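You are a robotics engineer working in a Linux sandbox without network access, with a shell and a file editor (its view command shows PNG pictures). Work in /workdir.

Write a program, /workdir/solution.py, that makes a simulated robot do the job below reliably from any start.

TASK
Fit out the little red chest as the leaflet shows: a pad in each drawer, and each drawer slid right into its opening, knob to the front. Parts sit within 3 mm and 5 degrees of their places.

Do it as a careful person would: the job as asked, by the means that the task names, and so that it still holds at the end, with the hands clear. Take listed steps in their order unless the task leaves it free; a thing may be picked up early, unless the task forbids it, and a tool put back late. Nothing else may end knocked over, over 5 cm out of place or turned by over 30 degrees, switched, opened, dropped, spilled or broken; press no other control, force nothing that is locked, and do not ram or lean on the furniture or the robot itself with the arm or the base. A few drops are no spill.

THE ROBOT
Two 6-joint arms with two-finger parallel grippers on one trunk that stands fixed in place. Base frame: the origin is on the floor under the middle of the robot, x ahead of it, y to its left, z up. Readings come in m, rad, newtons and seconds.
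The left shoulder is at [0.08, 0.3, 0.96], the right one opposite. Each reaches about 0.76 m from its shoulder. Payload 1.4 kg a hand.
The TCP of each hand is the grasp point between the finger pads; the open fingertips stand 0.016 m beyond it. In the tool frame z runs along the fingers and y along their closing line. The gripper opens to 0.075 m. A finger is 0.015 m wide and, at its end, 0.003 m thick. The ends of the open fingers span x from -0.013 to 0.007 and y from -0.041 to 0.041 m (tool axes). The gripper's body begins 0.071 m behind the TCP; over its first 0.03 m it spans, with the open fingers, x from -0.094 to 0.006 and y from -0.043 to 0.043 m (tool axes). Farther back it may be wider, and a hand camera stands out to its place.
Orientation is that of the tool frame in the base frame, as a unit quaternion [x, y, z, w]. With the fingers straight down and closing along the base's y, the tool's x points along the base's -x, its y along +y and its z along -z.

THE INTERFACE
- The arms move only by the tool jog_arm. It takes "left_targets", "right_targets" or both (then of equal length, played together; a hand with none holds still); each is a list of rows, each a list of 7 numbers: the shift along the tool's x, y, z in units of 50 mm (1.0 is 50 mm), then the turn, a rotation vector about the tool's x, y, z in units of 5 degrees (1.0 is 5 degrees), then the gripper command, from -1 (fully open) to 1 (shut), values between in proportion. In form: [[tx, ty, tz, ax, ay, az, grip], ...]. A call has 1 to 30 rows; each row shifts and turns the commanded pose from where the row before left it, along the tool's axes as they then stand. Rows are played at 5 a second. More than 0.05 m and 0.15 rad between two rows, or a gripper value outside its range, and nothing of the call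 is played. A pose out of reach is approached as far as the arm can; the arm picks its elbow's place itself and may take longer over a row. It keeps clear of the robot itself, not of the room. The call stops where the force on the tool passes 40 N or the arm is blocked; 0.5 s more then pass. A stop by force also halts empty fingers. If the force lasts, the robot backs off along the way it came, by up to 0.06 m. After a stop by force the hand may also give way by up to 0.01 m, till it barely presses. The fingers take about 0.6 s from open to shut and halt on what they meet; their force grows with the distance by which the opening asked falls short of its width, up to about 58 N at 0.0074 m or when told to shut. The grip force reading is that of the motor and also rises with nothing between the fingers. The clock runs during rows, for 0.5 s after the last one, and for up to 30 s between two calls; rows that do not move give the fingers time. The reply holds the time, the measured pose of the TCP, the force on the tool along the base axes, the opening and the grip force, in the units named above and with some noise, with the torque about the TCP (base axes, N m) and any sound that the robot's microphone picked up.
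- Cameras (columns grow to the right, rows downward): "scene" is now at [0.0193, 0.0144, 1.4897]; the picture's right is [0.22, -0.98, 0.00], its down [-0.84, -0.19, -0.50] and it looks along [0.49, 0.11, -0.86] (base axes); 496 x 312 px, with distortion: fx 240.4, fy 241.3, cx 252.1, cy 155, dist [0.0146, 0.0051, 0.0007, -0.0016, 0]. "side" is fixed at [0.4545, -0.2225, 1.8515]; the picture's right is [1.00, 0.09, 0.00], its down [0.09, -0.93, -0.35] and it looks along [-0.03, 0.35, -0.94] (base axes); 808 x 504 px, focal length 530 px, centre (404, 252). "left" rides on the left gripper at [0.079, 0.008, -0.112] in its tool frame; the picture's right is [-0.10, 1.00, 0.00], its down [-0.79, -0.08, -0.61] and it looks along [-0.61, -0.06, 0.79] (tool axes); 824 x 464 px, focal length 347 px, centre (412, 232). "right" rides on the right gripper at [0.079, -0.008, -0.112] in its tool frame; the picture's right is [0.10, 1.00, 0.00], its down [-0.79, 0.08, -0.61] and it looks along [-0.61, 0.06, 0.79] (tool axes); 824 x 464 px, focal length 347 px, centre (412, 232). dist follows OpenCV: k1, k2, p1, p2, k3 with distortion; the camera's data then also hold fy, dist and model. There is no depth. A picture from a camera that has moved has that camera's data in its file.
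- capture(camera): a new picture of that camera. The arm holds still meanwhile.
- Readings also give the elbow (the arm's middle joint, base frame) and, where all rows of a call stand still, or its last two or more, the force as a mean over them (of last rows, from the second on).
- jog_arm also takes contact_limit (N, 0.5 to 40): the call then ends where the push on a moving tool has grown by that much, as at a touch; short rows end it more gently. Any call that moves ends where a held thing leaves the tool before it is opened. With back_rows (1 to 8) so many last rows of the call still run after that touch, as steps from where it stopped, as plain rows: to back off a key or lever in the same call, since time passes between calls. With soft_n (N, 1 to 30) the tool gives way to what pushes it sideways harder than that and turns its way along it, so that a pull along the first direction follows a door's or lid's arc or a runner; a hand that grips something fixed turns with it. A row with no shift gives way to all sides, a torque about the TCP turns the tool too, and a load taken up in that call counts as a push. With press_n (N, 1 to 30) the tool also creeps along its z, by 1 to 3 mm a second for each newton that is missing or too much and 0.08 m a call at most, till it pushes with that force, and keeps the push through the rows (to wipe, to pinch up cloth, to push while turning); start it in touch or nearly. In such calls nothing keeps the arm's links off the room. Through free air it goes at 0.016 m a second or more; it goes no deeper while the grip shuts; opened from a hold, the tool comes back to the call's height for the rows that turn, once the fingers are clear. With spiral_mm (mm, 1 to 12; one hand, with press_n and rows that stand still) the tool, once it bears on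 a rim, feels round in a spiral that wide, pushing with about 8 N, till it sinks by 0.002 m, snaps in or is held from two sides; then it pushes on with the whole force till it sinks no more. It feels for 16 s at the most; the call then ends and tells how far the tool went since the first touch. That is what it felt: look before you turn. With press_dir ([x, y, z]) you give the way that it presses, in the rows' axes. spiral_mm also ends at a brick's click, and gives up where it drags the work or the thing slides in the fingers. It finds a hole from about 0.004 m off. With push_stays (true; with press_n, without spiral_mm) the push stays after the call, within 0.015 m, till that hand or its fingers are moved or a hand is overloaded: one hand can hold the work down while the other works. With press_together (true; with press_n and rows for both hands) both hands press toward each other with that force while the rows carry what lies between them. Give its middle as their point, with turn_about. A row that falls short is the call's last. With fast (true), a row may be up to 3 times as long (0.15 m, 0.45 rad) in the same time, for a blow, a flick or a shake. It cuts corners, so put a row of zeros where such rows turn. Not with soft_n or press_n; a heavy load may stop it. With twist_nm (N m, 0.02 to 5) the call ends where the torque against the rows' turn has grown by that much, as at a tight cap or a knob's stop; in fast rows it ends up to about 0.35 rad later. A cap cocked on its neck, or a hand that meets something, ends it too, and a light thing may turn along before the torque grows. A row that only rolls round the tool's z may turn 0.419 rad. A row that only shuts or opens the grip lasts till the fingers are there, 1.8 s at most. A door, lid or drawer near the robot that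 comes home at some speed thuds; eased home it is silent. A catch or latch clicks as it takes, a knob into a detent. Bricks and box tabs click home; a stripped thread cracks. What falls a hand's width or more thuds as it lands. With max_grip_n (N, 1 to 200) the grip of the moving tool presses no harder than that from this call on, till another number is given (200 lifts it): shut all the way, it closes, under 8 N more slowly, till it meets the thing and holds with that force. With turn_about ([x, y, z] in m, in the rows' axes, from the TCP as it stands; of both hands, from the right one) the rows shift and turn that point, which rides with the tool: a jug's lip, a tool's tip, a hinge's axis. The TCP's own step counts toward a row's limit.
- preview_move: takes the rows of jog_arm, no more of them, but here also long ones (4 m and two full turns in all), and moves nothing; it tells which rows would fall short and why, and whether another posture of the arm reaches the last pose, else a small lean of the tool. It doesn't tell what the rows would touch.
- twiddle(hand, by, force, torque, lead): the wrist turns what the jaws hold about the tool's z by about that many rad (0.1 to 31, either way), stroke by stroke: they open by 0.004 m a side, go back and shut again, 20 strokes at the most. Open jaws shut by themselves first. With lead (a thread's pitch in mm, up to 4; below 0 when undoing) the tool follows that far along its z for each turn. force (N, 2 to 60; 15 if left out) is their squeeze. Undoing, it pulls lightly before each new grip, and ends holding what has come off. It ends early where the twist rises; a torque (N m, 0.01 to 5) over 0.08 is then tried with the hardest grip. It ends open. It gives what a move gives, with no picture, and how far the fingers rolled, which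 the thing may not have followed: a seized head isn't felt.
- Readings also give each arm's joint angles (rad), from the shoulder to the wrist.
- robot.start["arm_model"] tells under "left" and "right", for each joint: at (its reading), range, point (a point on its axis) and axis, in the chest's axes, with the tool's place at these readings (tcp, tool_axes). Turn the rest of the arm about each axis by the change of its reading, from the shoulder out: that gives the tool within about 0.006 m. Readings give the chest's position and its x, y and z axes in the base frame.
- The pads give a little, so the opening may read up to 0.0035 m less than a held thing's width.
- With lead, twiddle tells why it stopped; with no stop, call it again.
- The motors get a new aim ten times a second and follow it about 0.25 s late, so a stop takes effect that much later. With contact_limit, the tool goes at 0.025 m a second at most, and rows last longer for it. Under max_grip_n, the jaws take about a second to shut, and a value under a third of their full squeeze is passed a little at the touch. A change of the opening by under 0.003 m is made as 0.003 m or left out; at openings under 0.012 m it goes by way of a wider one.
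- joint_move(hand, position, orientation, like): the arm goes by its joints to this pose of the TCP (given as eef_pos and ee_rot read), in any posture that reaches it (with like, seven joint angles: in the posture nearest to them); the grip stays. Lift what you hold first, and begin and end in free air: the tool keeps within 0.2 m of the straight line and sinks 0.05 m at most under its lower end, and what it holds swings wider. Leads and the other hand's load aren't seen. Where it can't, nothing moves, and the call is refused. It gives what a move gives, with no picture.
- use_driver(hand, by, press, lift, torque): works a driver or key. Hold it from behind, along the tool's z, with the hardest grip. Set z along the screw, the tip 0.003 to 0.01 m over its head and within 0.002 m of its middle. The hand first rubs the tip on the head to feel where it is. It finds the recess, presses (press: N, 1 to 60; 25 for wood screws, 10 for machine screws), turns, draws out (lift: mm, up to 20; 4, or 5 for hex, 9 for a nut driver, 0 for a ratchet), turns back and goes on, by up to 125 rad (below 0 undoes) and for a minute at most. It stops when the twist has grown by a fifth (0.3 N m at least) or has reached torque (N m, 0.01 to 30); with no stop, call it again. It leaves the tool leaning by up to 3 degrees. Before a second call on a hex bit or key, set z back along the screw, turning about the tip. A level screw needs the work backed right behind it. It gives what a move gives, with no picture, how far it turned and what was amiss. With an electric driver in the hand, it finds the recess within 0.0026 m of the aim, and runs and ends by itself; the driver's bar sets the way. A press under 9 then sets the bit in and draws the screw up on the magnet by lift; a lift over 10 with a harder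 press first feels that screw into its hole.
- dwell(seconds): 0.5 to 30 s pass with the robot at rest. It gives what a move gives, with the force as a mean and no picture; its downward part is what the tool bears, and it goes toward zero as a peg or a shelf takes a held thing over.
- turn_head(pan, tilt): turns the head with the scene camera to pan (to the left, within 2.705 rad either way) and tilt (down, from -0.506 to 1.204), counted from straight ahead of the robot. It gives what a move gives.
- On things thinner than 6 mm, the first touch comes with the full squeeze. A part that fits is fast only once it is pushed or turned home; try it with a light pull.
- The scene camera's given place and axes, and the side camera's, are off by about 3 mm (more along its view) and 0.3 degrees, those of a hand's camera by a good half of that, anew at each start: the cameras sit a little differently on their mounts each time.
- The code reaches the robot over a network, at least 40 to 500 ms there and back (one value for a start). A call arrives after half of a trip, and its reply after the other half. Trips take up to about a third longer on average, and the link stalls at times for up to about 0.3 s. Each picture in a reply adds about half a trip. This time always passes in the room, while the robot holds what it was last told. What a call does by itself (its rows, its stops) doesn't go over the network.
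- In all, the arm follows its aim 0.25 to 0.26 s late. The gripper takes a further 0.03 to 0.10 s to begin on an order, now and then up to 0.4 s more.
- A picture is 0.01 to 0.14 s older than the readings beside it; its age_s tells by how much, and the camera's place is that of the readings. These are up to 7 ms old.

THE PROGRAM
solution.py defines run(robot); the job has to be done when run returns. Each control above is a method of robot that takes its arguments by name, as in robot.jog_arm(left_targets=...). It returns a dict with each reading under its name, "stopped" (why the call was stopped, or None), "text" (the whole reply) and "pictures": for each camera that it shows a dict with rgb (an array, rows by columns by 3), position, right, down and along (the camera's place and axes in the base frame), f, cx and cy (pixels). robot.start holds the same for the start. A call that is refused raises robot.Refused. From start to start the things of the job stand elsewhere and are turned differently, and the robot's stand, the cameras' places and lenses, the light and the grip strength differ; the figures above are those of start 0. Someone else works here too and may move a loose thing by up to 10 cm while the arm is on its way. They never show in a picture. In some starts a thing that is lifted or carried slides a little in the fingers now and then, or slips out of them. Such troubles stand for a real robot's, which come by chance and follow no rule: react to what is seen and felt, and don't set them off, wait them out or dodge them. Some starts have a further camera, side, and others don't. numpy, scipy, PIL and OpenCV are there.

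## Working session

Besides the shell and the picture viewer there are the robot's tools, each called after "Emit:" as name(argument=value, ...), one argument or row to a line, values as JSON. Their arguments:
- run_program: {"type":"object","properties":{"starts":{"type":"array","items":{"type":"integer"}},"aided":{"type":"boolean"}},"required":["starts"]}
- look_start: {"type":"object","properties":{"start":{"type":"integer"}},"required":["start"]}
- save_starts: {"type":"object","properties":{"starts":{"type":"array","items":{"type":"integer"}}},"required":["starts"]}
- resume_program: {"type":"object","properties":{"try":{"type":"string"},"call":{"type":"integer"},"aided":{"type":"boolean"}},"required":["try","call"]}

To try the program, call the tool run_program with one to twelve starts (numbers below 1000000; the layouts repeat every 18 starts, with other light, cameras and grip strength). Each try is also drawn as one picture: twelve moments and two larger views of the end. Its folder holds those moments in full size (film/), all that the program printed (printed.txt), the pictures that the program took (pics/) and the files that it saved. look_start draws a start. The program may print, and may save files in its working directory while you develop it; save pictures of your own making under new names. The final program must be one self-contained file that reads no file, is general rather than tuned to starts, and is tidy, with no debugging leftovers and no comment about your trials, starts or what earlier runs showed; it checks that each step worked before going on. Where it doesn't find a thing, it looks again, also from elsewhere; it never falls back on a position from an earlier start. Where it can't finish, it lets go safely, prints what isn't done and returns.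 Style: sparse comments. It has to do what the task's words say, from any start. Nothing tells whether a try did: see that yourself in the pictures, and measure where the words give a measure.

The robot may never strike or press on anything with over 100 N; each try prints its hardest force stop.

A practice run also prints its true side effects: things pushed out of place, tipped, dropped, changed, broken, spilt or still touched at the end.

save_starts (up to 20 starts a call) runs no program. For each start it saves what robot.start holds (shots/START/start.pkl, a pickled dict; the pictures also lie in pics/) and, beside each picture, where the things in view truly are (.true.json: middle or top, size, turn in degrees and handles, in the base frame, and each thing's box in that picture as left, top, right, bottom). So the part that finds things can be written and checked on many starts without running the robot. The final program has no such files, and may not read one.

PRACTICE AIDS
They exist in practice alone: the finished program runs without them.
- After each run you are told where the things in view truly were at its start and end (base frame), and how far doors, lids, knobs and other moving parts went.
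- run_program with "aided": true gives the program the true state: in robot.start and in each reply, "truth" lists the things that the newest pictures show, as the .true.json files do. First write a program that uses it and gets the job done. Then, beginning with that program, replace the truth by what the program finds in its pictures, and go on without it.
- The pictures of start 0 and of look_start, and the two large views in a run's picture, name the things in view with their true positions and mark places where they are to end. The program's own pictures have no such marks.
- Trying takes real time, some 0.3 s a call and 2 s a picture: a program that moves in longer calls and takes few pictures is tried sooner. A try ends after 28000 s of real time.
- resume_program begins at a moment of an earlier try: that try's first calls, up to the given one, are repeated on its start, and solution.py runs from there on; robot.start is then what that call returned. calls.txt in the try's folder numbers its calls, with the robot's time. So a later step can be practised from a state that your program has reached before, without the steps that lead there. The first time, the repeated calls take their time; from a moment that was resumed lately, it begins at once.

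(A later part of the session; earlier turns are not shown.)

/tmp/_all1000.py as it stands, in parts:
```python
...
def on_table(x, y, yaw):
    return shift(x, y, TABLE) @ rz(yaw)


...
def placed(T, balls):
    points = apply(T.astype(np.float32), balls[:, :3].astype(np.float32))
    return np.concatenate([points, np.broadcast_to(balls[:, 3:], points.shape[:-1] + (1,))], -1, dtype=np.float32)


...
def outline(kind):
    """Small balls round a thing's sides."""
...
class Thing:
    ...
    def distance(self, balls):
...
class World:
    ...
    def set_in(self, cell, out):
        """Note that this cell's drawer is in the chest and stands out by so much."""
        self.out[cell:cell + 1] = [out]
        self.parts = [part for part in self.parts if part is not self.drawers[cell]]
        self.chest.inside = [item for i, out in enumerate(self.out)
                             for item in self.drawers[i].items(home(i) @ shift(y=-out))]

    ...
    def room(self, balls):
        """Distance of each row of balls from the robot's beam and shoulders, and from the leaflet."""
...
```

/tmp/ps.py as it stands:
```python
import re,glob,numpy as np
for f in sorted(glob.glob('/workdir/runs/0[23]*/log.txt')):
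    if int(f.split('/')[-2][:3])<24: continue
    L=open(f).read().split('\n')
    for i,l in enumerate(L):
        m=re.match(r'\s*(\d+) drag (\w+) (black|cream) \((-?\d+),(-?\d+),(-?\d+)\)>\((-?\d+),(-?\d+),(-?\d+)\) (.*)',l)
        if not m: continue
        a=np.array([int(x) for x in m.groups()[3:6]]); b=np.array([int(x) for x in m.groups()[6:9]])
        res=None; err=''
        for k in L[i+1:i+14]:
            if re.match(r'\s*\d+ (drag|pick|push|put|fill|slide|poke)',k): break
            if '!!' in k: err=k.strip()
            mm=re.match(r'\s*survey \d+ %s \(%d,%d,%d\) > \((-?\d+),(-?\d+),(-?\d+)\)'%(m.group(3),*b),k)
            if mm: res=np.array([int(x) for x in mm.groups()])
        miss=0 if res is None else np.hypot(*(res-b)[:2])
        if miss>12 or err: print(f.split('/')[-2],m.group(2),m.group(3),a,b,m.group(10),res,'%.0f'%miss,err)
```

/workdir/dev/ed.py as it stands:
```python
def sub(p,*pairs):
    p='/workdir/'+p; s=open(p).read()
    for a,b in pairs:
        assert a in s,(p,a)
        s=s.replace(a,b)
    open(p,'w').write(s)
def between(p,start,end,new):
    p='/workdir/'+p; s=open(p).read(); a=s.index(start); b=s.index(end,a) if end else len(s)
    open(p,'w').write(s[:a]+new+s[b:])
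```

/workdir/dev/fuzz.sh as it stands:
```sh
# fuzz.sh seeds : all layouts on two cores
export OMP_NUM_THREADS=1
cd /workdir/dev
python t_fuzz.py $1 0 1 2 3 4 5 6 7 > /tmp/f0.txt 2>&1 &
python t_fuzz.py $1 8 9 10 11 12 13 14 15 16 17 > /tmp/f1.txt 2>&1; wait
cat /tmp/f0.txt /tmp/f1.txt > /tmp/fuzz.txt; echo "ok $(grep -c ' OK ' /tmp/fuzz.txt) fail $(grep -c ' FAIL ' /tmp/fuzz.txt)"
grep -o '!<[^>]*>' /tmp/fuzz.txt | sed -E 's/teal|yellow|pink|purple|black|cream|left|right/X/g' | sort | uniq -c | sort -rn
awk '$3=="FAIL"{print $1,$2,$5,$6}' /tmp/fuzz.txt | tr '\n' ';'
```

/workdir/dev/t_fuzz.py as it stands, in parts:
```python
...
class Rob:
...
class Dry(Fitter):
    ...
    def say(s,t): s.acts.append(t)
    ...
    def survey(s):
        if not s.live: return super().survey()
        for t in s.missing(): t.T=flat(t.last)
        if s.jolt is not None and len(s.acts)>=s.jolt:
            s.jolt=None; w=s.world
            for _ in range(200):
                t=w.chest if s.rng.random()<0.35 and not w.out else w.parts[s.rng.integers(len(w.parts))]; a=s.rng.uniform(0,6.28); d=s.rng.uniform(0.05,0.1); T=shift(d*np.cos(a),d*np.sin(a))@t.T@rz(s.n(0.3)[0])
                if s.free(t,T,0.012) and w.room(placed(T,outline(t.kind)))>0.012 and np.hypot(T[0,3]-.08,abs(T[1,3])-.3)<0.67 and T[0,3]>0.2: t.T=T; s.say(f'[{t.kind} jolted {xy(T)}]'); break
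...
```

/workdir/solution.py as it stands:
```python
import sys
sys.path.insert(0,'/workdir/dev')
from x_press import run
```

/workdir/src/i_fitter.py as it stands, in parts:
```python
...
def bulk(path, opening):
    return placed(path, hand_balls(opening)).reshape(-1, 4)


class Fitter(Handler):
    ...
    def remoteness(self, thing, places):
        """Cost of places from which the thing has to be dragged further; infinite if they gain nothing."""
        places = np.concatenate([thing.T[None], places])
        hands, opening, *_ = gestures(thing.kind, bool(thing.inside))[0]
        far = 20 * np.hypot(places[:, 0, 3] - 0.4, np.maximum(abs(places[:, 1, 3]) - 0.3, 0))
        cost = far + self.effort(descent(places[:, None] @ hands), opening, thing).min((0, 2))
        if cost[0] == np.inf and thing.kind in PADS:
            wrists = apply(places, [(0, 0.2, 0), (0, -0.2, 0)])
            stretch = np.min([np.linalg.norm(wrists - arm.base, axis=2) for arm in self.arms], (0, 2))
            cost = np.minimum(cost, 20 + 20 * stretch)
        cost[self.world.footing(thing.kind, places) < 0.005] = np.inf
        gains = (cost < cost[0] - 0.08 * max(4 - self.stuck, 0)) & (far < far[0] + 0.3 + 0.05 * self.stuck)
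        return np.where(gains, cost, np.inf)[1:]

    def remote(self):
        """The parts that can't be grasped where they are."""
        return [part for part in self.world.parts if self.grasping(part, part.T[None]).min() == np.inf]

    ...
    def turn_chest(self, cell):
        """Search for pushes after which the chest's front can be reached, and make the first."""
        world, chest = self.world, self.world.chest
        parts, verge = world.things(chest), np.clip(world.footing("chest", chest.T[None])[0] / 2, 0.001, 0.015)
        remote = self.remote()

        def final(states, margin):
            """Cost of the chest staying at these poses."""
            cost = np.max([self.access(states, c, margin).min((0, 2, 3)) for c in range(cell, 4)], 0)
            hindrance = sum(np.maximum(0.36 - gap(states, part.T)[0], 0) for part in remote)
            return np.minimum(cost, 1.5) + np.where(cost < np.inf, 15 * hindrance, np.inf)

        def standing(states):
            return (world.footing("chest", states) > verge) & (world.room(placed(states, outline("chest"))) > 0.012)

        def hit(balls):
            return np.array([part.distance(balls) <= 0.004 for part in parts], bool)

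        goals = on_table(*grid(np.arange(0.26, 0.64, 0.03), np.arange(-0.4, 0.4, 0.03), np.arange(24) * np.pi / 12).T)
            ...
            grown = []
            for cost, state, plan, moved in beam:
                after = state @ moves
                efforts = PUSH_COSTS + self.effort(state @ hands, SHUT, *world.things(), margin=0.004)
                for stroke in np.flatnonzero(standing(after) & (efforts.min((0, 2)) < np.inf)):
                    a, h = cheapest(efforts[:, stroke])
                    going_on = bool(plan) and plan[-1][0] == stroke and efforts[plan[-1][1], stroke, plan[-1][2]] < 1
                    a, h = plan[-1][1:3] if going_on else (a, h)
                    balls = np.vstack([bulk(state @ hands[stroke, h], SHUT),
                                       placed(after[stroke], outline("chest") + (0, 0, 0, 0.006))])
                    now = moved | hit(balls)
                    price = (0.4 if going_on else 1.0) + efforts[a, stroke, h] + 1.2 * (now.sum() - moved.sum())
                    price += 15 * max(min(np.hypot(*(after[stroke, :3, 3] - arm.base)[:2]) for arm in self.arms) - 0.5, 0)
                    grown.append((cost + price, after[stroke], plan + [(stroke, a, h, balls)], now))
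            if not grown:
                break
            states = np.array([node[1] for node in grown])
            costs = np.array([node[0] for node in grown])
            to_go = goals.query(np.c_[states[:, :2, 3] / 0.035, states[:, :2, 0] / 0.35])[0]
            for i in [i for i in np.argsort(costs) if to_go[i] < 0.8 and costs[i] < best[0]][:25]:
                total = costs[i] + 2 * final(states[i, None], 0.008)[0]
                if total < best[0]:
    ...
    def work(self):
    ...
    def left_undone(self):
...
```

```bash
cd /workdir/dev; cat > /tmp/e.py <<'E'
from ed import *
sub('src/i_fitter.py',
("""            cost = np.minimum(cost, 20 + 20 * stretch)
""","""            hemmed_in = np.maximum(0.2 - gap(places, self.world.chest.T)[0], 0)
            cost = np.minimum(cost, 20 + 20 * (np.maximum(stretch, 0.5) + hemmed_in))
"""),
("(far < far[0] + 0.3 + 0.05 * self.stuck)","(far < max(far[0] + 0.3 + 0.05 * self.stuck, 4))"),
("""        remote = self.remote()

        def final""","""        remote, rim = self.remote(), outline("chest")
        tolls = np.array([12 if part in remote else 1.2 for part in parts])
        leeway = [0.01 if part in remote else np.clip(part.distance(placed(chest.T, rim)) - 0.006, 0.01, 0.034)
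                  for part in parts]

        def final"""),
("""(world.room(placed(states, outline("chest"))) > 0.012)""","""(world.room(placed(states, rim)) > 0.012)"""),
("""        def hit(balls):
            return np.array([part.distance(balls) <= 0.004 for part in parts], bool)
""","""        def hit(hand, body):
            \"\"\"The parts that the hand would touch, or that the chest would hem in.\"\"\"
            return np.array([part.distance(hand) <= 0.004 or part.distance(body) <= least
                             for part, least in zip(parts, leeway)], bool)
"""),
("""                    balls = np.vstack([bulk(state @ hands[stroke, h], SHUT),
                                       placed(after[stroke], outline("chest") + (0, 0, 0, 0.006))])
                    now = moved | hit(balls)
                    price = (0.4 if going_on else 1.0) + efforts[a, stroke, h] + 1.2 * (now.sum() - moved.sum())
""","""                    hand, body = bulk(state @ hands[stroke, h], SHUT), placed(after[stroke], rim)
                    new = hit(hand, body) & ~moved
                    balls = np.vstack([hand, body + (0, 0, 0, 0.006)] + [
                        placed(part.T, outline(part.kind)) for part in itertools.compress(parts, new)])
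                    price = (0.4 if going_on else 1.0) + efforts[a, stroke, h] + tolls @ new
"""),
("plan + [(stroke, a, h, balls)], now))","plan + [(stroke, a, h, balls)], moved | new))"))
E
python - < /tmp/e.py; cat > t_280.py <<'E'
from t_fuzz import *
def state(n,seed,poses,filled,inside):
    f=Dry(Rob(n)); f.acts=[]; f.rng=np.random.default_rng(seed); w=f.world
    for a in f.arms: a.q=a.aim=PARK.copy()
    f.survey(); f.live=True; f.jolt=None; f.slippy=0; f.true={a.name:np.zeros(9) for a in f.arms}; f.front_known=True
    for t,p in zip([w.chest]+w.parts,poses): t.T=on_table(p[0]/1000,p[1]/1000,np.radians(p[2]))
    for i in filled: w.drawers[i].inside=[(PADS[i],SEATED)]; w.parts.remove([p for p in w.parts if p.kind==PADS[i]][-1])
    for i in range(inside): w.set_in(i,0.0)
    lib.print=lambda *a:f.say('!<'+str(a[-1])+'>')
    t0=time.time(); f.work()
    print('FAIL' if list(f.left_undone()) else 'OK','%.0fs'%(time.time()-t0),len(f.acts),' '.join(f.acts),flush=True)
for seed,c in enumerate([(442,-55,0),(446,-44,-3),(460,-44,8)]):
    state(10,seed,[c,(0,0,0),(248,-80,0),(288,-237,131),(233,116,-56),(476,37,99),(0,0,0),(477,155,84),(457,-274,121)],[0],1)
E
timeout 550 python t_280.py
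```

```text
OK 23s 25 l:DRAG black(476,37,99)>(531,45,99) l:TUG black(527,44,92)>(504,64,92) l:pick black(511,62,90) fill r:pick cream(457,-274,121) put(466,-311,86) r:pick yellow(248,-76,0) slide r:poke r:pick cream(460,-313,85) fill r:pick pink(289,-236,131) put(311,-316,-168) r:pick pink(313,-314,-171) slide r:poke l:pick cream(477,155,84) put(479,155,-4) l:pick cream(482,152,-6) fill l:pick purple(233,116,-56) put(270,126,-6) r:pick purple(270,124,-8) slide r:poke
OK 25s 26 l:DRAG black(476,37,99)>(526,36,79) l:DRAG black(526,35,84)>(553,32,84) l:TUG black(545,34,74)>(541,63,74) l:pick black(542,61,70) fill r:pick cream(457,-274,121) put(466,-311,86) r:pick yellow(245,-81,0) slide r:poke r:pick cream(465,-307,84) fill r:pick pink(288,-238,131) put(301,-228,-151) r:pick pink(302,-226,-151) slide r:poke l:pick cream(477,155,84) put(457,159,-13) l:pick cream(454,156,-14) fill l:pick purple(233,116,-56) put(273,99,-5) r:pick purple(273,102,-7) slide r:poke
OK 26s 29 l:DRAG black(476,37,99)>(531,45,99) l:DRAG black(526,41,98)>(574,57,118) l:TUG black(574,50,119)>(594,122,119) l:TUG black(591,117,130)>(593,147,130) l:pick black(594,146,129) fill r:pick yellow(247,-79,0) slide r:poke r:pick cream(457,-274,121) fill r:pick pink(288,-236,130) put(282,-253,-8) r:pick pink(284,-252,-9) slide !<missed> put(459,-213,-139) r:pick pink(460,-216,-139) slide r:poke l:pick cream(477,155,84) put(486,136,5) l:pick cream(483,140,7) fill l:pick purple(233,116,-56) put(277,96,-7) r:pick purple(281,97,-9) slide r:poke
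```

```bash
cd /workdir/dev; timeout 570 bash fuzz.sh 41; awk '{print $1,$3,$4,$5,$6}' /tmp/fuzz.txt | tr '\n' ';'
```

```text
ok 18 fail 0
     11 !<dropped>
      5 !<missed>
      1 !<no way to get a pad into the X drawer>
0 OK 43s 50 !1;1 OK 27s 40 !2;2 OK 22s 37 !2;3 OK 38s 51 !2;4 OK 40s 47 !0;5 OK 41s 43 !0;6 OK 31s 40 !1;7 OK 29s 47 !3;8 OK 26s 33 !0;9 OK 23s 33 !1;10 OK 28s 36 !0;11 OK 23s 30 !0;12 OK 37s 47 !3;13 OK 19s 29 !1;14 OK 21s 32 !1;15 OK 24s 31 !0;16 OK 31s 33 !0;17 OK 28s 35 !0;
```

```bash
cd /workdir/dev; timeout 570 bash fuzz.sh 43; awk '{print $1,$3,$4,$5,$6}' /tmp/fuzz.txt | tr '\n' ';'
```

```text
ok 18 fail 0
      4 !<missed>
0 OK 37s 44 !0;1 OK 31s 41 !1;2 OK 22s 31 !1;3 OK 36s 45 !0;4 OK 27s 36 !0;5 OK 40s 44 !0;6 OK 28s 35 !0;7 OK 30s 35 !0;8 OK 25s 31 !0;9 OK 22s 30 !0;10 OK 32s 40 !0;11 OK 22s 31 !1;12 OK 30s 41 !0;13 OK 19s 29 !1;14 OK 19s 27 !0;15 OK 23s 31 !0;16 OK 25s 29 !0;17 OK 22s 28 !0;
```

```bash
cd /workdir; cp /tmp/stub.py solution.py; cat solution.py; cat dev/inject.json; cat dev/brief.sh
```

```text
import sys
sys.path.insert(0,'/workdir/dev')
from harness import run
[]
# brief.sh folder : the log without the routine lines
grep -vE "^      fit|^    survey 6 |^    measure|in-hand|^    miss|^    lodging|^    out" /workdir/runs/$1/log.txt | cut -c1-${2:-140}
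```

Emit:
run_program(
  starts=[270,280,324,298,311,291,292,300,295,297,289,316],
  aided=true,
)

```text
start 270: the program ran to its end; ended at 1740 s after 829 calls; force stops 0; side effects: none; picture: runs/036_start270/film.png
truly, at the start (base frame, m): drawer chest case middle [0.367, 0.091, 0.785], turned 116.0 degrees; card drawer middle [0.541, -0.147, 0.755], turned -27.0 degrees; brooch pad middle [0.445, 0.388, 0.751], turned -74.0 degrees; card drawer middle [0.435, 0.227, 0.755], turned -39.0 degrees; brooch pad middle [0.686, -0.018, 0.751], turned -12.0 degrees; card drawer middle [0.498, -0.015, 0.755], turned -42.0 degrees; ring pad middle [0.408, 0.479, 0.751], turned -33.0 degrees; card drawer middle [0.223, 0.267, 0.755], turned -82.0 degrees; ring pad middle [0.61, 0.102, 0.751], turned -67.0 degrees
truly, at the end (base frame, m): drawer chest case middle [0.374, 0.037, 0.785], turned 168.0 degrees; card drawer middle [0.405, 0.04, 0.775], turned 168.0 degrees; brooch pad middle [0.345, 0.046, 0.774], turned 168.0 degrees; card drawer middle [0.346, 0.053, 0.775], turned 168.0 degrees; brooch pad middle [0.404, 0.032, 0.774], turned 168.0 degrees; card drawer middle [0.406, 0.04, 0.81], turned 168.0 degrees; ring pad middle [0.344, 0.045, 0.809], turned -12.0 degrees; card drawer middle [0.346, 0.052, 0.81], turned 168.0 degrees; ring pad middle [0.404, 0.033, 0.809], turned -12.0 degrees
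Looking again: the left arm was stopped: it fell short
Each drawer has its pad and is home
CHECK 4 drawers: 1.1 mm 0 deg tilt 0; 4 pads: 0.9 mm 0 deg tilt 0;

start 280: the program ran to its end; ended at 1203 s after 589 calls; force stops 0; side effects: none; picture: runs/036_start280/film.png
truly, at the start (base frame, m): drawer chest case middle [0.506, -0.088, 0.785], turned 61.0 degrees; card drawer middle [0.295, -0.412, 0.755], turned -95.0 degrees; brooch pad middle [0.482, 0.037, 0.751], turned -82.0 degrees; card drawer middle [0.22, -0.084, 0.755], turned -7.0 degrees; brooch pad middle [0.52, -0.384, 0.751], turned -78.0 degrees; card drawer middle [0.299, -0.233, 0.755], turned 132.0 degrees; ring pad middle [0.483, 0.153, 0.751], turned -96.0 degrees; card drawer middle [0.303, 0.068, 0.755], turned -56.0 degrees; ring pad middle [0.463, -0.276, 0.751], turned -59.0 degrees
truly, at the end (base frame, m): drawer chest case middle [0.486, -0.154, 0.785], turned -4.0 degrees; card drawer middle [0.455, -0.161, 0.775], turned -4.0 degrees; brooch pad middle [0.517, -0.158, 0.774], turned 175.0 degrees; card drawer middle [0.517, -0.165, 0.775], turned -4.0 degrees; brooch pad middle [0.456, -0.153, 0.774], turned -4.0 degrees; card drawer middle [0.455, -0.161, 0.81], turned -4.0 degrees; ring pad middle [0.518, -0.158, 0.809], turned 176.0 degrees; card drawer middle [0.517, -0.165, 0.81], turned -4.0 degrees; ring pad middle [0.455, -0.154, 0.809], turned 177.0 degrees; movement cover middle [0.385, -0.6, 0.756], turned 0.0 degrees; parts rest middle [0.41, -0.6, 0.747], turned 0.0 degrees; long divider middle [0.405, -0.69, 0.761], turned 0.0 degrees; wing knob middle [0.455, -0.6, 0.759], turned -90.0 degrees; short divider middle [0.405, -0.735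, 0.761], turned 0.0 degrees; divider rack middle [0.405, -0.735, 0.748], turned -90.0 degrees; short divider middle [0.405, -0.78, 0.761], turned 0.0 degrees
truly, parts that move: glue warmer heat switch turns from -7 (shut) to 7 (open) degrees: -7 at the start, -7 to -7 on the way, -7 at the end
Each drawer has its pad and is home
CHECK 4 drawers: 1.3 mm 0 deg tilt 0; 4 pads: 1.5 mm 1 deg tilt 0;

start 324: the program ran to its end; ended at 1304 s after 582 calls; force stops 0; side effects: none; picture: runs/036_start324/film.png
truly, at the start (base frame, m): drawer chest case middle [0.367, 0.091, 0.785], turned 116.0 degrees; card drawer middle [0.541, -0.147, 0.755], turned -27.0 degrees; brooch pad middle [0.445, 0.388, 0.751], turned -74.0 degrees; card drawer middle [0.435, 0.227, 0.755], turned -39.0 degrees; brooch pad middle [0.686, -0.018, 0.751], turned -12.0 degrees; card drawer middle [0.498, -0.015, 0.755], turned -42.0 degrees; ring pad middle [0.408, 0.479, 0.751], turned -33.0 degrees; card drawer middle [0.223, 0.267, 0.755], turned -82.0 degrees; ring pad middle [0.61, 0.102, 0.751], turned -67.0 degrees; leaflet middle [0.69, 0.389, 0.873], turned -44.0 degrees
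truly, at the end (base frame, m): drawer chest case middle [0.351, 0.021, 0.785], turned 158.0 degrees; card drawer middle [0.382, 0.018, 0.775], turned 158.0 degrees; brooch pad middle [0.323, 0.035, 0.774], turned 157.0 degrees; card drawer middle [0.326, 0.041, 0.775], turned 157.0 degrees; brooch pad middle [0.38, 0.012, 0.774], turned 158.0 degrees; card drawer middle [0.382, 0.018, 0.81], turned 158.0 degrees; ring pad middle [0.322, 0.034, 0.809], turned -23.0 degrees; card drawer middle [0.326, 0.041, 0.81], turned 157.0 degrees; ring pad middle [0.38, 0.012, 0.809], turned 158.0 degrees
truly, parts that move: glue warmer heat switch turns from -7 (shut) to 7 (open) degrees: -7 at the start, -7 to -7 on the way, -7 at the end
Looking again: the black part has moved
Each drawer has its pad and is home
CHECK 4 drawers: 1.2 mm 1 deg tilt 0; 4 pads: 1.3 mm 1 deg tilt 0;

start 298: the program ran to its end; ended at 1311 s after 595 calls; force stops 0; side effects: none; picture: runs/036_start298/film.png
truly, at the start (base frame, m): drawer chest case middle [0.506, -0.088, 0.785], turned 61.0 degrees; card drawer middle [0.295, -0.412, 0.755], turned -95.0 degrees; brooch pad middle [0.482, 0.037, 0.751], turned -82.0 degrees; card drawer middle [0.22, -0.084, 0.755], turned -7.0 degrees; brooch pad middle [0.52, -0.384, 0.751], turned -78.0 degrees; card drawer middle [0.299, -0.233, 0.755], turned 132.0 degrees; ring pad middle [0.483, 0.153, 0.751], turned -96.0 degrees; card drawer middle [0.303, 0.068, 0.755], turned -56.0 degrees; ring pad middle [0.463, -0.276, 0.751], turned -59.0 degrees; leaflet middle [0.703, -0.167, 0.873], turned -91.0 degrees; movement cover middle [0.385, -0.6, 0.756], turned 0.0 degrees; parts rest middle [0.41, -0.6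, 0.747], turned 0.0 degrees; wing knob middle [0.455, -0.6, 0.759], turned -90.0 degrees
truly, at the end (base frame, m): drawer chest case middle [0.484, -0.002, 0.785], turned -12.0 degrees; card drawer middle [0.452, -0.005, 0.775], turned -12.0 degrees; brooch pad middle [0.513, -0.012, 0.774], turned -13.0 degrees; card drawer middle [0.512, -0.018, 0.775], turned -13.0 degrees; brooch pad middle [0.454, 0.003, 0.774], turned -12.0 degrees; card drawer middle [0.452, -0.005, 0.81], turned -12.0 degrees; ring pad middle [0.514, -0.011, 0.809], turned -12.0 degrees; card drawer middle [0.512, -0.018, 0.81], turned -12.0 degrees; ring pad middle [0.453, 0.003, 0.809], turned 168.0 degrees; movement cover middle [0.385, -0.6, 0.756], turned 0.0 degrees; parts rest middle [0.41, -0.6, 0.747], turned 0.0 degrees; long divider middle [0.405, -0.69, 0.761], turned 0.0 degrees; wing knob middle [0.455, -0.6, 0.759], turned -90.0 degrees; short divider middle [0.405, -0.735, 0.761], turned 0.0 degrees; divider rack middle [0.405, -0.735, 0.748], turned -90.0 degrees; short divider middle [0.405, -0.78, 0.761], turned 0.0 degrees
truly, parts that move: glue warmer heat switch turns from -7 (shut) to 7 (open) degrees: -7 at the start, -7 to -7 on the way, -7 at the end
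Looking again: the black part has moved
Each drawer has its pad and is home
CHECK 4 drawers: 0.6 mm 1 deg tilt 0; 4 pads: 1.8 mm 1 deg tilt 0;

start 311: the program ran to its end; ended at 1315 s after 617 calls; force stops 0; side effects: none; picture: runs/036_start311/film.png
truly, at the start (base frame, m): drawer chest case middle [0.436, 0.078, 0.785], turned 71.0 degrees; card drawer middle [0.257, -0.256, 0.755], turned -39.0 degrees; brooch pad middle [0.629, -0.04, 0.751], turned -109.0 degrees; card drawer middle [0.586, 0.133, 0.755], turned -110.0 degrees; brooch pad middle [0.501, -0.309, 0.751], turned -133.0 degrees; card drawer middle [0.307, -0.105, 0.755], turned -169.0 degrees; ring pad middle [0.712, 0.014, 0.751], turned -154.0 degrees; card drawer middle [0.655, 0.213, 0.755], turned -152.0 degrees; ring pad middle [0.521, -0.146, 0.751], turned -79.0 degrees; movement cover middle [0.166, -0.378, 0.756], turned -45.0 degrees; parts rest middle [0.184, -0.396, 0.747], turned -45.0 degrees; wing knob middle [0.216, -0.428, 0.759], turned -135.0 degrees
truly, at the end (base frame, m): drawer chest case middle [0.404, 0.023, 0.785], turned 18.0 degrees; card drawer middle [0.378, 0.005, 0.775], turned 18.0 degrees; brooch pad middle [0.434, 0.031, 0.774], turned 18.0 degrees; card drawer middle [0.436, 0.024, 0.775], turned 18.0 degrees; brooch pad middle [0.375, 0.012, 0.774], turned 18.0 degrees; card drawer middle [0.378, 0.005, 0.81], turned 18.0 degrees; ring pad middle [0.434, 0.032, 0.809], turned 19.0 degrees; card drawer middle [0.436, 0.024, 0.81], turned 18.0 degrees; ring pad middle [0.375, 0.012, 0.809], turned -162.0 degrees; long divider middle [0.117, -0.456, 0.761], turned -45.0 degrees; short divider middle [0.085, -0.488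, 0.761], turned -45.0 degrees; short divider middle [0.053, -0.52, 0.761], turned -45.0 degrees; divider rack middle [0.085, -0.488, 0.748], turned -135.0 degrees; wing knob middle [0.216, -0.428, 0.759], turned -135.0 degrees; movement cover middle [0.166, -0.378, 0.756], turned -45.0 degrees; parts rest middle [0.184, -0.396, 0.747], turned -45.0 degrees
Looking again: the cream part has moved
Each drawer has its pad and is home
CHECK 4 drawers: 0.8 mm 0 deg tilt 0; 4 pads: 1.4 mm 1 deg tilt 0;

start 291: the program ran to its end; ended at 1490 s after 599 calls; force stops 0; side effects: none; picture: runs/036_start291/film.png
truly, at the start (base frame, m): drawer chest case middle [0.41, 0.051, 0.785], turned 66.0 degrees; card drawer middle [0.24, -0.207, 0.755], turned -139.0 degrees; brooch pad middle [0.575, -0.03, 0.751], turned -165.0 degrees; card drawer middle [0.574, 0.116, 0.755], turned -119.0 degrees; brooch pad middle [0.38, -0.285, 0.751], turned -1.0 degrees; card drawer middle [0.309, -0.049, 0.755], turned -141.0 degrees; ring pad middle [0.721, 0.154, 0.751], turned 88.0 degrees; card drawer middle [0.599, 0.26, 0.755], turned -153.0 degrees; ring pad middle [0.436, -0.122, 0.751], turned -168.0 degrees; movement cover middle [0.166, -0.378, 0.756], turned -45.0 degrees; parts rest middle [0.184, -0.396, 0.747], turned -45.0 degrees; wing knob middle [0.216, -0.428, 0.759], turned -135.0 degrees; leaflet middle [0.672, -0.27, 0.873], turned -124.0 degrees; long divider middle [0.117, -0.456, 0.761], turned -45.0 degrees
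truly, at the end (base frame, m): drawer chest case middle [0.453, 0.045, 0.785], turned 3.0 degrees; card drawer middle [0.423, 0.033, 0.775], turned 3.0 degrees; brooch pad middle [0.483, 0.044, 0.774], turned 4.0 degrees; card drawer middle [0.484, 0.037, 0.775], turned 4.0 degrees; brooch pad middle [0.423, 0.041, 0.774], turned 4.0 degrees; card drawer middle [0.423, 0.034, 0.81], turned 4.0 degrees; ring pad middle [0.483, 0.044, 0.809], turned -176.0 degrees; card drawer middle [0.484, 0.037, 0.81], turned 4.0 degrees; ring pad middle [0.422, 0.041, 0.809], turned -176.0 degrees; long divider middle [0.117, -0.456, 0.761], turned -45.0 degrees; short divider middle [0.085, -0.488, 0.761], turned -45.0 degrees; short divider middle [0.053, -0.52, 0.761], turned -45.0 degrees; divider rack middle [0.085, -0.488, 0.748], turned -135.0 degrees; wing knob middle [0.216, -0.428, 0.759], turned -135.0 degrees; movement cover middle [0.166, -0.378, 0.756], turned -45.0 degrees; parts rest middle [0.184, -0.396, 0.747], turned -45.0 degrees
Looking again: the yellow drawer missed its opening
Each drawer has its pad and is home
CHECK 4 drawers: 0.9 mm 1 deg tilt 0; 4 pads: 1.0 mm 1 deg tilt 0;

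start 292: the program ran to its end; ended at 1300 s after 610 calls; force stops 0; side effects: none; picture: runs/036_start292/film.png
truly, at the start (base frame, m): drawer chest case middle [0.456, 0.033, 0.785], turned 66.0 degrees; card drawer middle [0.207, -0.177, 0.755], turned 36.0 degrees; brooch pad middle [0.648, 0.056, 0.751], turned -155.0 degrees; card drawer middle [0.515, 0.17, 0.755], turned -143.0 degrees; brooch pad middle [0.373, -0.305, 0.751], turned -137.0 degrees; card drawer middle [0.315, -0.083, 0.755], turned -141.0 degrees; ring pad middle [0.725, 0.182, 0.751], turned -115.0 degrees; card drawer middle [0.606, 0.237, 0.755], turned 35.0 degrees; ring pad middle [0.395, -0.182, 0.751], turned -111.0 degrees; movement cover middle [0.166, -0.378, 0.756], turned -45.0 degrees; parts rest middle [0.184, -0.396, 0.747], turned -45.0 degrees; wing knob middle [0.216, -0.428, 0.759], turned -135.0 degrees
truly, at the end (base frame, m): drawer chest case middle [0.418, 0.025, 0.785], turned 20.0 degrees; card drawer middle [0.392, 0.006, 0.775], turned 19.0 degrees; brooch pad middle [0.448, 0.033, 0.774], turned -159.0 degrees; card drawer middle [0.45, 0.026, 0.775], turned 20.0 degrees; brooch pad middle [0.39, 0.012, 0.774], turned -161.0 degrees; card drawer middle [0.393, 0.005, 0.81], turned 20.0 degrees; ring pad middle [0.447, 0.033, 0.809], turned -160.0 degrees; card drawer middle [0.45, 0.026, 0.81], turned 20.0 degrees; ring pad middle [0.39, 0.012, 0.809], turned -160.0 degrees; long divider middle [0.117, -0.456, 0.761], turned -45.0 degrees; short divider middle [0.085, -0.488, 0.761], turned -45.0 degrees; short divider middle [0.053, -0.52, 0.761], turned -45.0 degrees; divider rack middle [0.085, -0.488, 0.748], turned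 -135.0 degrees; wing knob middle [0.216, -0.428, 0.759], turned -135.0 degrees; movement cover middle [0.166, -0.378, 0.756], turned -45.0 degrees; parts rest middle [0.184, -0.396, 0.747], turned -45.0 degrees
Looking again: the teal drawer's knob is at its other end
Looking again: out of the left arm's reach
Each drawer has its pad and is home
CHECK 4 drawers: 1.0 mm 1 deg tilt 0; 4 pads: 0.9 mm 1 deg tilt 0;

start 300: the program ran to its end; ended at 1344 s after 625 calls; force stops 0; side effects: none; picture: runs/036_start300/film.png
truly, at the start (base frame, m): drawer chest case middle [0.4, 0.041, 0.785], turned -53.0 degrees; card drawer middle [0.208, -0.135, 0.755], turned -138.0 degrees; brooch pad middle [0.629, -0.043, 0.751], turned 147.0 degrees; card drawer middle [0.524, 0.098, 0.755], turned -168.0 degrees; brooch pad middle [0.328, -0.222, 0.751], turned -70.0 degrees; card drawer middle [0.516, -0.123, 0.755], turned -141.0 degrees; ring pad middle [0.742, 0.042, 0.751], turned -119.0 degrees; card drawer middle [0.65, 0.219, 0.755], turned -163.0 degrees; ring pad middle [0.379, -0.118, 0.751], turned -149.0 degrees; movement cover middle [0.166, -0.378, 0.756], turned -45.0 degrees; parts rest middle [0.184, -0.396, 0.747], turned -45.0 degrees; wing knob middle [0.216, -0.428, 0.759], turned -135.0 degrees; long divider middle [0.117, -0.456, 0.761], turned -45.0 degrees
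truly, at the end (base frame, m): drawer chest case middle [0.43, 0.066, 0.785], turned -29.0 degrees; card drawer middle [0.399, 0.073, 0.775], turned -29.0 degrees; brooch pad middle [0.456, 0.049, 0.774], turned -29.0 degrees; card drawer middle [0.452, 0.043, 0.775], turned -29.0 degrees; brooch pad middle [0.403, 0.079, 0.774], turned 152.0 degrees; card drawer middle [0.399, 0.073, 0.81], turned -29.0 degrees; ring pad middle [0.456, 0.05, 0.809], turned -28.0 degrees; card drawer middle [0.452, 0.043, 0.81], turned -29.0 degrees; ring pad middle [0.402, 0.079, 0.809], turned -29.0 degrees; long divider middle [0.117, -0.456, 0.761], turned -45.0 degrees; short divider middle [0.085, -0.488, 0.761], turned -45.0 degrees; short divider middle [0.053, -0.52, 0.761], turned -45.0 degrees; wing knob middle [0.216, -0.428, 0.759], turned -135.0 degrees; divider rack middle [0.085, -0.488, 0.748], turned -135.0 degrees; movement cover middle [0.166, -0.378, 0.756], turned -45.0 degrees; parts rest middle [0.184, -0.396, 0.747], turned -45.0 degrees
Each drawer has its pad and is home
CHECK 4 drawers: 0.8 mm 0 deg tilt 0; 4 pads: 0.9 mm 1 deg tilt 0;

start 295: the program ran to its end; ended at 1176 s after 594 calls; force stops 0; side effects: none; picture: runs/036_start295/film.png
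truly, at the start (base frame, m): drawer chest case middle [0.507, -0.064, 0.785], turned 93.0 degrees; card drawer middle [0.372, -0.304, 0.755], turned -91.0 degrees; brooch pad middle [0.55, 0.188, 0.751], turned -90.0 degrees; card drawer middle [0.335, 0.074, 0.755], turned -62.0 degrees; brooch pad middle [0.685, -0.311, 0.751], turned -78.0 degrees; card drawer middle [0.354, -0.179, 0.755], turned -133.0 degrees; ring pad middle [0.617, 0.277, 0.751], turned -87.0 degrees; card drawer middle [0.337, 0.25, 0.755], turned -89.0 degrees; ring pad middle [0.516, -0.199, 0.751], turned 69.0 degrees
truly, at the end (base frame, m): drawer chest case middle [0.494, -0.058, 0.785], turned -177.0 degrees; card drawer middle [0.524, -0.047, 0.775], turned -177.0 degrees; brooch pad middle [0.463, -0.057, 0.774], turned -178.0 degrees; card drawer middle [0.463, -0.049, 0.775], turned -178.0 degrees; brooch pad middle [0.524, -0.055, 0.774], turned -178.0 degrees; card drawer middle [0.523, -0.047, 0.81], turned -177.0 degrees; ring pad middle [0.464, -0.057, 0.809], turned -178.0 degrees; card drawer middle [0.463, -0.05, 0.81], turned -177.0 degrees; ring pad middle [0.523, -0.055, 0.809], turned 2.0 degrees; movement cover middle [0.485, -0.5, 0.756], turned 0.0 degrees; long divider middle [0.505, -0.59, 0.761], turned 0.0 degrees; parts rest middle [0.51, -0.5, 0.747], turned 0.0 degrees; short divider middle [0.505, -0.635, 0.761], turned 0.0 degrees
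Looking again: the teal part isn't held as it should be
Each drawer has its pad and is home
CHECK 4 drawers: 1.3 mm 1 deg tilt 0; 4 pads: 1.7 mm 1 deg tilt 0;

start 297: the program ran to its end; ended at 1053 s after 501 calls; force stops 0; side effects: none; picture: runs/036_start297/film.png
truly, at the start (base frame, m): drawer chest case middle [0.417, -0.238, 0.785], turned 52.0 degrees; card drawer middle [0.403, -0.552, 0.755], turned -77.0 degrees; brooch pad middle [0.564, -0.058, 0.751], turned -100.0 degrees; card drawer middle [0.368, -0.107, 0.755], turned -93.0 degrees; brooch pad middle [0.52, -0.552, 0.751], turned -149.0 degrees; card drawer middle [0.415, -0.409, 0.755], turned -140.0 degrees; ring pad middle [0.658, 0.023, 0.751], turned -101.0 degrees; card drawer middle [0.431, 0.013, 0.755], turned -93.0 degrees; ring pad middle [0.53, -0.366, 0.751], turned -99.0 degrees; movement cover middle [0.485, -0.75, 0.756], turned 0.0 degrees
truly, at the end (base frame, m): drawer chest case middle [0.516, -0.164, 0.785], turned -21.0 degrees; card drawer middle [0.485, -0.161, 0.775], turned -21.0 degrees; brooch pad middle [0.545, -0.177, 0.774], turned -22.0 degrees; card drawer middle [0.542, -0.184, 0.775], turned -22.0 degrees; brooch pad middle [0.488, -0.154, 0.774], turned -21.0 degrees; card drawer middle [0.484, -0.161, 0.81], turned -21.0 degrees; ring pad middle [0.544, -0.176, 0.809], turned -21.0 degrees; card drawer middle [0.541, -0.183, 0.81], turned -21.0 degrees; ring pad middle [0.487, -0.154, 0.809], turned -21.0 degrees
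Looking again: the chest part has moved
Looking again: the fingers missed the cream pad
Looking again: the cream part has moved
Each drawer has its pad and is home
CHECK 4 drawers: 1.4 mm 1 deg tilt 0; 4 pads: 1.7 mm 1 deg tilt 0;

start 289: the program ran to its end; ended at 1119 s after 521 calls; force stops 0; side effects: none; picture: runs/036_start289/film.png
truly, at the start (base frame, m): drawer chest case middle [0.539, 0.094, 0.785], turned 110.0 degrees; card drawer middle [0.368, -0.168, 0.755], turned -98.0 degrees; brooch pad middle [0.507, 0.246, 0.751], turned -96.0 degrees; card drawer middle [0.352, 0.192, 0.755], turned 126.0 degrees; brooch pad middle [0.559, -0.175, 0.751], turned 41.0 degrees; card drawer middle [0.331, -0.051, 0.755], turned -59.0 degrees; ring pad middle [0.492, 0.36, 0.751], turned -67.0 degrees; card drawer middle [0.31, 0.368, 0.755], turned -166.0 degrees; ring pad middle [0.471, -0.027, 0.751], turned -87.0 degrees; movement cover middle [0.435, -0.4, 0.756], turned 0.0 degrees
truly, at the end (base frame, m): drawer chest case middle [0.502, 0.024, 0.785], turned -179.0 degrees; card drawer middle [0.533, 0.034, 0.775], turned -179.0 degrees; brooch pad middle [0.471, 0.026, 0.774], turned 0.0 degrees; card drawer middle [0.471, 0.033, 0.775], turned -180.0 degrees; brooch pad middle [0.533, 0.027, 0.774], turned 1.0 degrees; card drawer middle [0.533, 0.035, 0.81], turned -179.0 degrees; ring pad middle [0.471, 0.026, 0.809], turned -179.0 degrees; card drawer middle [0.471, 0.033, 0.81], turned -179.0 degrees; ring pad middle [0.533, 0.028, 0.809], turned -179.0 degrees; movement cover middle [0.435, -0.4, 0.756], turned 0.0 degrees; long divider middle [0.455, -0.49, 0.761], turned 0.0 degrees; short divider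 middle [0.455, -0.535, 0.761], turned 0.0 degrees; short divider middle [0.455, -0.58, 0.761], turned 0.0 degrees; divider rack middle [0.455, -0.535, 0.748], turned -90.0 degrees; parts rest middle [0.46, -0.4, 0.747], turned 0.0 degrees; wing knob middle [0.505, -0.4, 0.759], turned -90.0 degrees
Looking again: the purple drawer's knob is at its other end
Each drawer has its pad and is home
CHECK 4 drawers: 1.2 mm 1 deg tilt 0; 4 pads: 1.5 mm 1 deg tilt 0;

start 316: the program ran to its end; ended at 1171 s after 547 calls; force stops 0; side effects: none; picture: runs/036_start316/film.png
truly, at the start (base frame, m): drawer chest case middle [0.506, -0.088, 0.785], turned 61.0 degrees; card drawer middle [0.295, -0.412, 0.755], turned -95.0 degrees; brooch pad middle [0.482, 0.037, 0.751], turned -82.0 degrees; card drawer middle [0.22, -0.084, 0.755], turned -7.0 degrees; brooch pad middle [0.52, -0.384, 0.751], turned -78.0 degrees; card drawer middle [0.299, -0.233, 0.755], turned 132.0 degrees; ring pad middle [0.483, 0.153, 0.751], turned -96.0 degrees; card drawer middle [0.303, 0.068, 0.755], turned -56.0 degrees; ring pad middle [0.463, -0.276, 0.751], turned -59.0 degrees
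truly, at the end (base frame, m): drawer chest case middle [0.504, -0.139, 0.785], turned -6.0 degrees; card drawer middle [0.473, -0.145, 0.775], turned -6.0 degrees; brooch pad middle [0.535, -0.145, 0.774], turned 174.0 degrees; card drawer middle [0.534, -0.152, 0.775], turned -6.0 degrees; brooch pad middle [0.474, -0.138, 0.774], turned -6.0 degrees; card drawer middle [0.472, -0.145, 0.81], turned -6.0 degrees; ring pad middle [0.535, -0.144, 0.809], turned -5.0 degrees; card drawer middle [0.534, -0.152, 0.81], turned -6.0 degrees; ring pad middle [0.473, -0.138, 0.809], turned 174.0 degrees; movement cover middle [0.385, -0.6, 0.756], turned 0.0 degrees; parts rest middle [0.41, -0.6, 0.747], turned 0.0 degrees; long divider middle [0.405, -0.69, 0.761], turned 0.0 degrees; wing knob middle [0.455, -0.6, 0.759], turned -90.0 degrees; short divider middle [0.405, -0.735, 0.761], turned 0.0 degrees; divider rack middle [0.405, -0.735, 0.748], turned -90.0 degrees; short divider middle [0.405, -0.78, 0.761], turned 0.0 degrees
truly, parts that move: glue warmer heat switch turns from -7 (shut) to 7 (open) degrees: -7 at the start, -7 to -7 on the way, -7 at the end
Each drawer has its pad and is home
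CHECK 4 drawers: 0.7 mm 0 deg tilt 0; 4 pads: 1.0 mm 1 deg tilt 0;
```

```bash
cd /workdir; grep -B6 -A8 "fingers missed" runs/036_start297/log.txt | grep -v "  fit" | cut -c1-170; echo; grep -B12 -A14 "isn't held" runs/036_start295/log.txt | cut -c1-170; echo; grep -B22 -A3 "missed its" runs/036_start291/log.txt | cut -c1-170; echo; grep -B6 -A6 "fell short" runs/036_start270/log.txt | grep -v "  fit"| cut -c1-170; python /tmp/ps.py | grep ^036
```

```text
  66 drag right cream (530,-362,81)>(537,-391,81) pinch lean 0.2
    measure 69 cream [0.63 0.2  0.11 0.63 0.63 0.62] (530,-362,81) > (529,-361,81) | ring(530,-366,-99 z11)
    survey 89 cream (537,-391,81) > (525,-390,67) | ring(530,-395,-114 z11)
  89 drag right cream (525,-390,67)>(525,-465,67) pinch lean 0.2
    measure 92 cream [0.69 0.69 0.19] (525,-390,67) > (527,-389,66) | ring(530,-395,-114 z11)
   !! drag the fingers missed the cream pad
 104 drag right cream (527,-389,66)>(576,-402,86)  lean 0.3
    measure 107 cream [0.63 0.63 0.08 0.62 0.63] (527,-389,66) > (531,-409,81) | ring(533,-411,-98 z11)
   !! drag the cream part has moved
 112 push right (454,-288,51) stroke 1 x2 hand 24 > (511,-248,19)
    measure 115 chest [0.6  0.6  0.21 0.6  0.6 ] (454,-288,51) > (453,-286,51) | chest(454,-291,52 z45)
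    survey 124 chest (510,-246,19) > (513,-242,26) | chest(515,-246,26 z45)

      fit 128 teal 0.75 moved 1.1 1.6 -0.9 / -0.2 -0.0 -0.0
      fit 128 teal 0.77 moved -0.0 0.7 -0.1 / 0.2 0.0 -0.0
 128 put right (338,-326,-157)
      fit 130 teal 0.65 moved 0.0 0.4 -0.0 / 0.0 -0.1 -0.0
      fit 130 teal 0.64 moved 0.0 0.2 -0.0 / 0.1 -0.0 -0.0
 138 pick left teal (338,-326,-157) g1
    measure 148 teal [0.76 0.76 0.26] (338,-326,-157) > (338,-323,-157) | drawer(339,-315,-157 z15) brooch(339,-315,-157 z14)
    lodging 0.44 106 0.14 seen 1.00
      fit 156 teal 0.17 moved -0.9 -0.4 -1.0 / 0.5 0.0 -0.2
      fit 156 teal 0.19 moved -0.1 -0.2 -2.5 / -3.1 0.1 -0.0
      fit 156 teal 0.79 moved -1.0 2.2 -2.2 / 0.5 0.1 -0.2
      fit 156 teal 0.24 moved -0.1 -9.3 1.0 / -2.3 -0.1 -0.0
   !! pick the teal part isn't held as it should be
      play 158 3 lag [ 1. -6. 19.] at [ 324. -283.  808.] q3 0.88
 158 set_down 
 161 put left (338,-323,-157)
      fit 164 teal 0.18 moved -0.9 -0.5 -1.1 / 0.4 -0.0 -0.2
      fit 164 teal 0.19 moved -0.1 -0.2 -1.8 / -2.2 0.1 -0.0
      fit 164 teal 0.78 moved -1.0 2.5 -2.0 / 0.8 0.2 -0.2
      fit 164 teal 0.24 moved -0.5 -7.0 -0.2 / -2.6 -0.0 0.0
      play 166 8 lag [ -1.   6. -17.] at [ 326. -289.  766.] q3 0.91
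      play 167 2 lag [  0.   7. -17.] at [ 325. -290.  767.] q3 0.90
 174 pick left teal (340,-325,-157) g1
    measure 180 teal [0.76 0.76 0.36] (340,-325,-157) > (342,-325,-157) | drawer(342,-318,-157 z15) brooch(341,-318,-157 z14)
    lodging 0.44 106 0.15 seen 1.00
      play 186 6 lag [ 2. -6. 19.] at [ 327. -287.  790.] q3 0.83
      fit 187 teal 0.64 moved 1.0 0.2 -0.9 / -0.3 0.1 -0.5

      fit 288 yellow 0.69 moved -0.0 0.6 -0.1 / 0.2 0.0 -0.1
 288 slide right cell 1 side 1 (454,38,5)
    measure 292 chest [0.79 0.41 0.79 0.79] (454,38,5) > (456,36,2) | chest(452,36,2 z45) drawer(423,33,2 z35) brooch(422,34,3 z34)
      fit 292 yellow 0.68 moved -0.1 0.2 0.1 / 0.2 -0.1 -0.1
      fit 292 yellow 0.68 moved 0.0 0.1 0.0 / 0.1 -0.1 -0.1
      in-hand error [-0.6  1.4  1.4] tilt est 7 true 7
      fit 295 chest 0.77 moved -2.6 1.9 0.1 / -0.4 -0.0 -0.1
      fit 295 chest 0.78 moved -0.1 0.0 -0.3 / -0.4 0.0 0.1
      fit 295 yellow 0.73 moved 0.0 1.2 0.2 / 0.7 -0.2 -0.1
      fit 295 yellow 0.73 moved 0.0 2.0 -0.2 / 0.4 -0.1 0.1
      in-hand error [-0.1  2.4  0. ] tilt est 8 true 7
      fit 298 chest 0.73 moved 1.5 -1.4 0.3 / 0.0 -0.2 -0.1
      fit 298 chest 0.72 moved 0.3 -0.5 0.2 / -0.1 -0.2 -0.1
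      fit 298 yellow 0.76 moved 0.0 0.7 -0.0 / 0.2 -0.1 -0.1
      fit 298 yellow 0.75 moved -0.0 1.3 -0.2 / 0.2 0.1 0.1
      in-hand error [-0.1  3.9 -0.4] tilt est 7 true 7
      fit 300 chest 0.79 moved -0.6 4.2 0.4 / 0.1 0.2 0.2
      fit 300 chest 0.80 moved -0.5 0.9 0.2 / 0.4 0.1 0.6
      fit 300 yellow 0.67 moved 0.0 -0.3 -0.1 / -0.2 -0.0 -0.0
      fit 300 yellow 0.67 moved 0.0 -0.5 0.0 / -0.1 -0.1 -0.0
      in-hand error [ 0.1  4.6 -1.2] tilt est 2 true 1
    miss [  1.6 -11.   -3.6]
   !! slide the yellow drawer missed its opening
 303 set_down 
 306 put right (526,-80,-72)
      fit 308 yellow 0.66 moved -0.0 -0.8 -0.1 / -0.5 0.2 0.1

    measure 117 teal [0.82 0.82 0.35] (551,-138,-27) > (554,-133,-27) | drawer(548,-133,-27 z15) brooch(549,-133,-27 z14)
    lodging 0.23 106 0.02 seen 1.00
 121 drag left purple (230,268,-85)>(304,274,-85)  lean 0.2
    measure 129 purple [0.76 0.76 0.32] (230,268,-85) > (232,269,-84) | drawer(230,268,-82 z15)
      play 137 30 lag [72.  4. -6.] at [254. 287. 759.] q3 2.37
      play 138 2 lag [71.  4. -6.] at [255. 287. 759.] q3 2.37
   !! drag the left arm was stopped: it fell short
    survey 144 purple (304,274,-85) > (255,277,-84) | drawer(255,278,-84 z15)
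 144 pick right pink (507,-8,-42) g0
    measure 147 pink [0.77 0.77 0.29] (507,-8,-42) > (507,-7,-42) | drawer(503,-9,-42 z15)
 153 put right (623,-223,-131)
036_start270 right black [681 -69 -37] [ 662 -142  -37] pinch lean 0.9 [ 662 -122  -20] 20 
036_start297 left cream [655  27  79] [581  40  79] pinch lean 0.9 [586  29  71] 12 
036_start297 right cream [ 530 -362   81] [ 537 -391   81] pinch lean 0.2 [ 525 -390   67] 12 
036_start297 right cream [ 525 -390   67] [ 525 -465   67] pinch lean 0.2 None 0 !! drag the fingers missed the cream pad
036_start297 right cream [ 527 -389   66] [ 576 -402   86]  lean 0.3 None 0 !! drag the cream part has moved
036_start311 left cream [715  13  24] [598 123  24] pinch lean 0.9 [614 117  48] 17 
036_start324 right black [672 -78 -11] [623 -69 -11] pinch lean 0.7 [638 -71 -39] 15 
```

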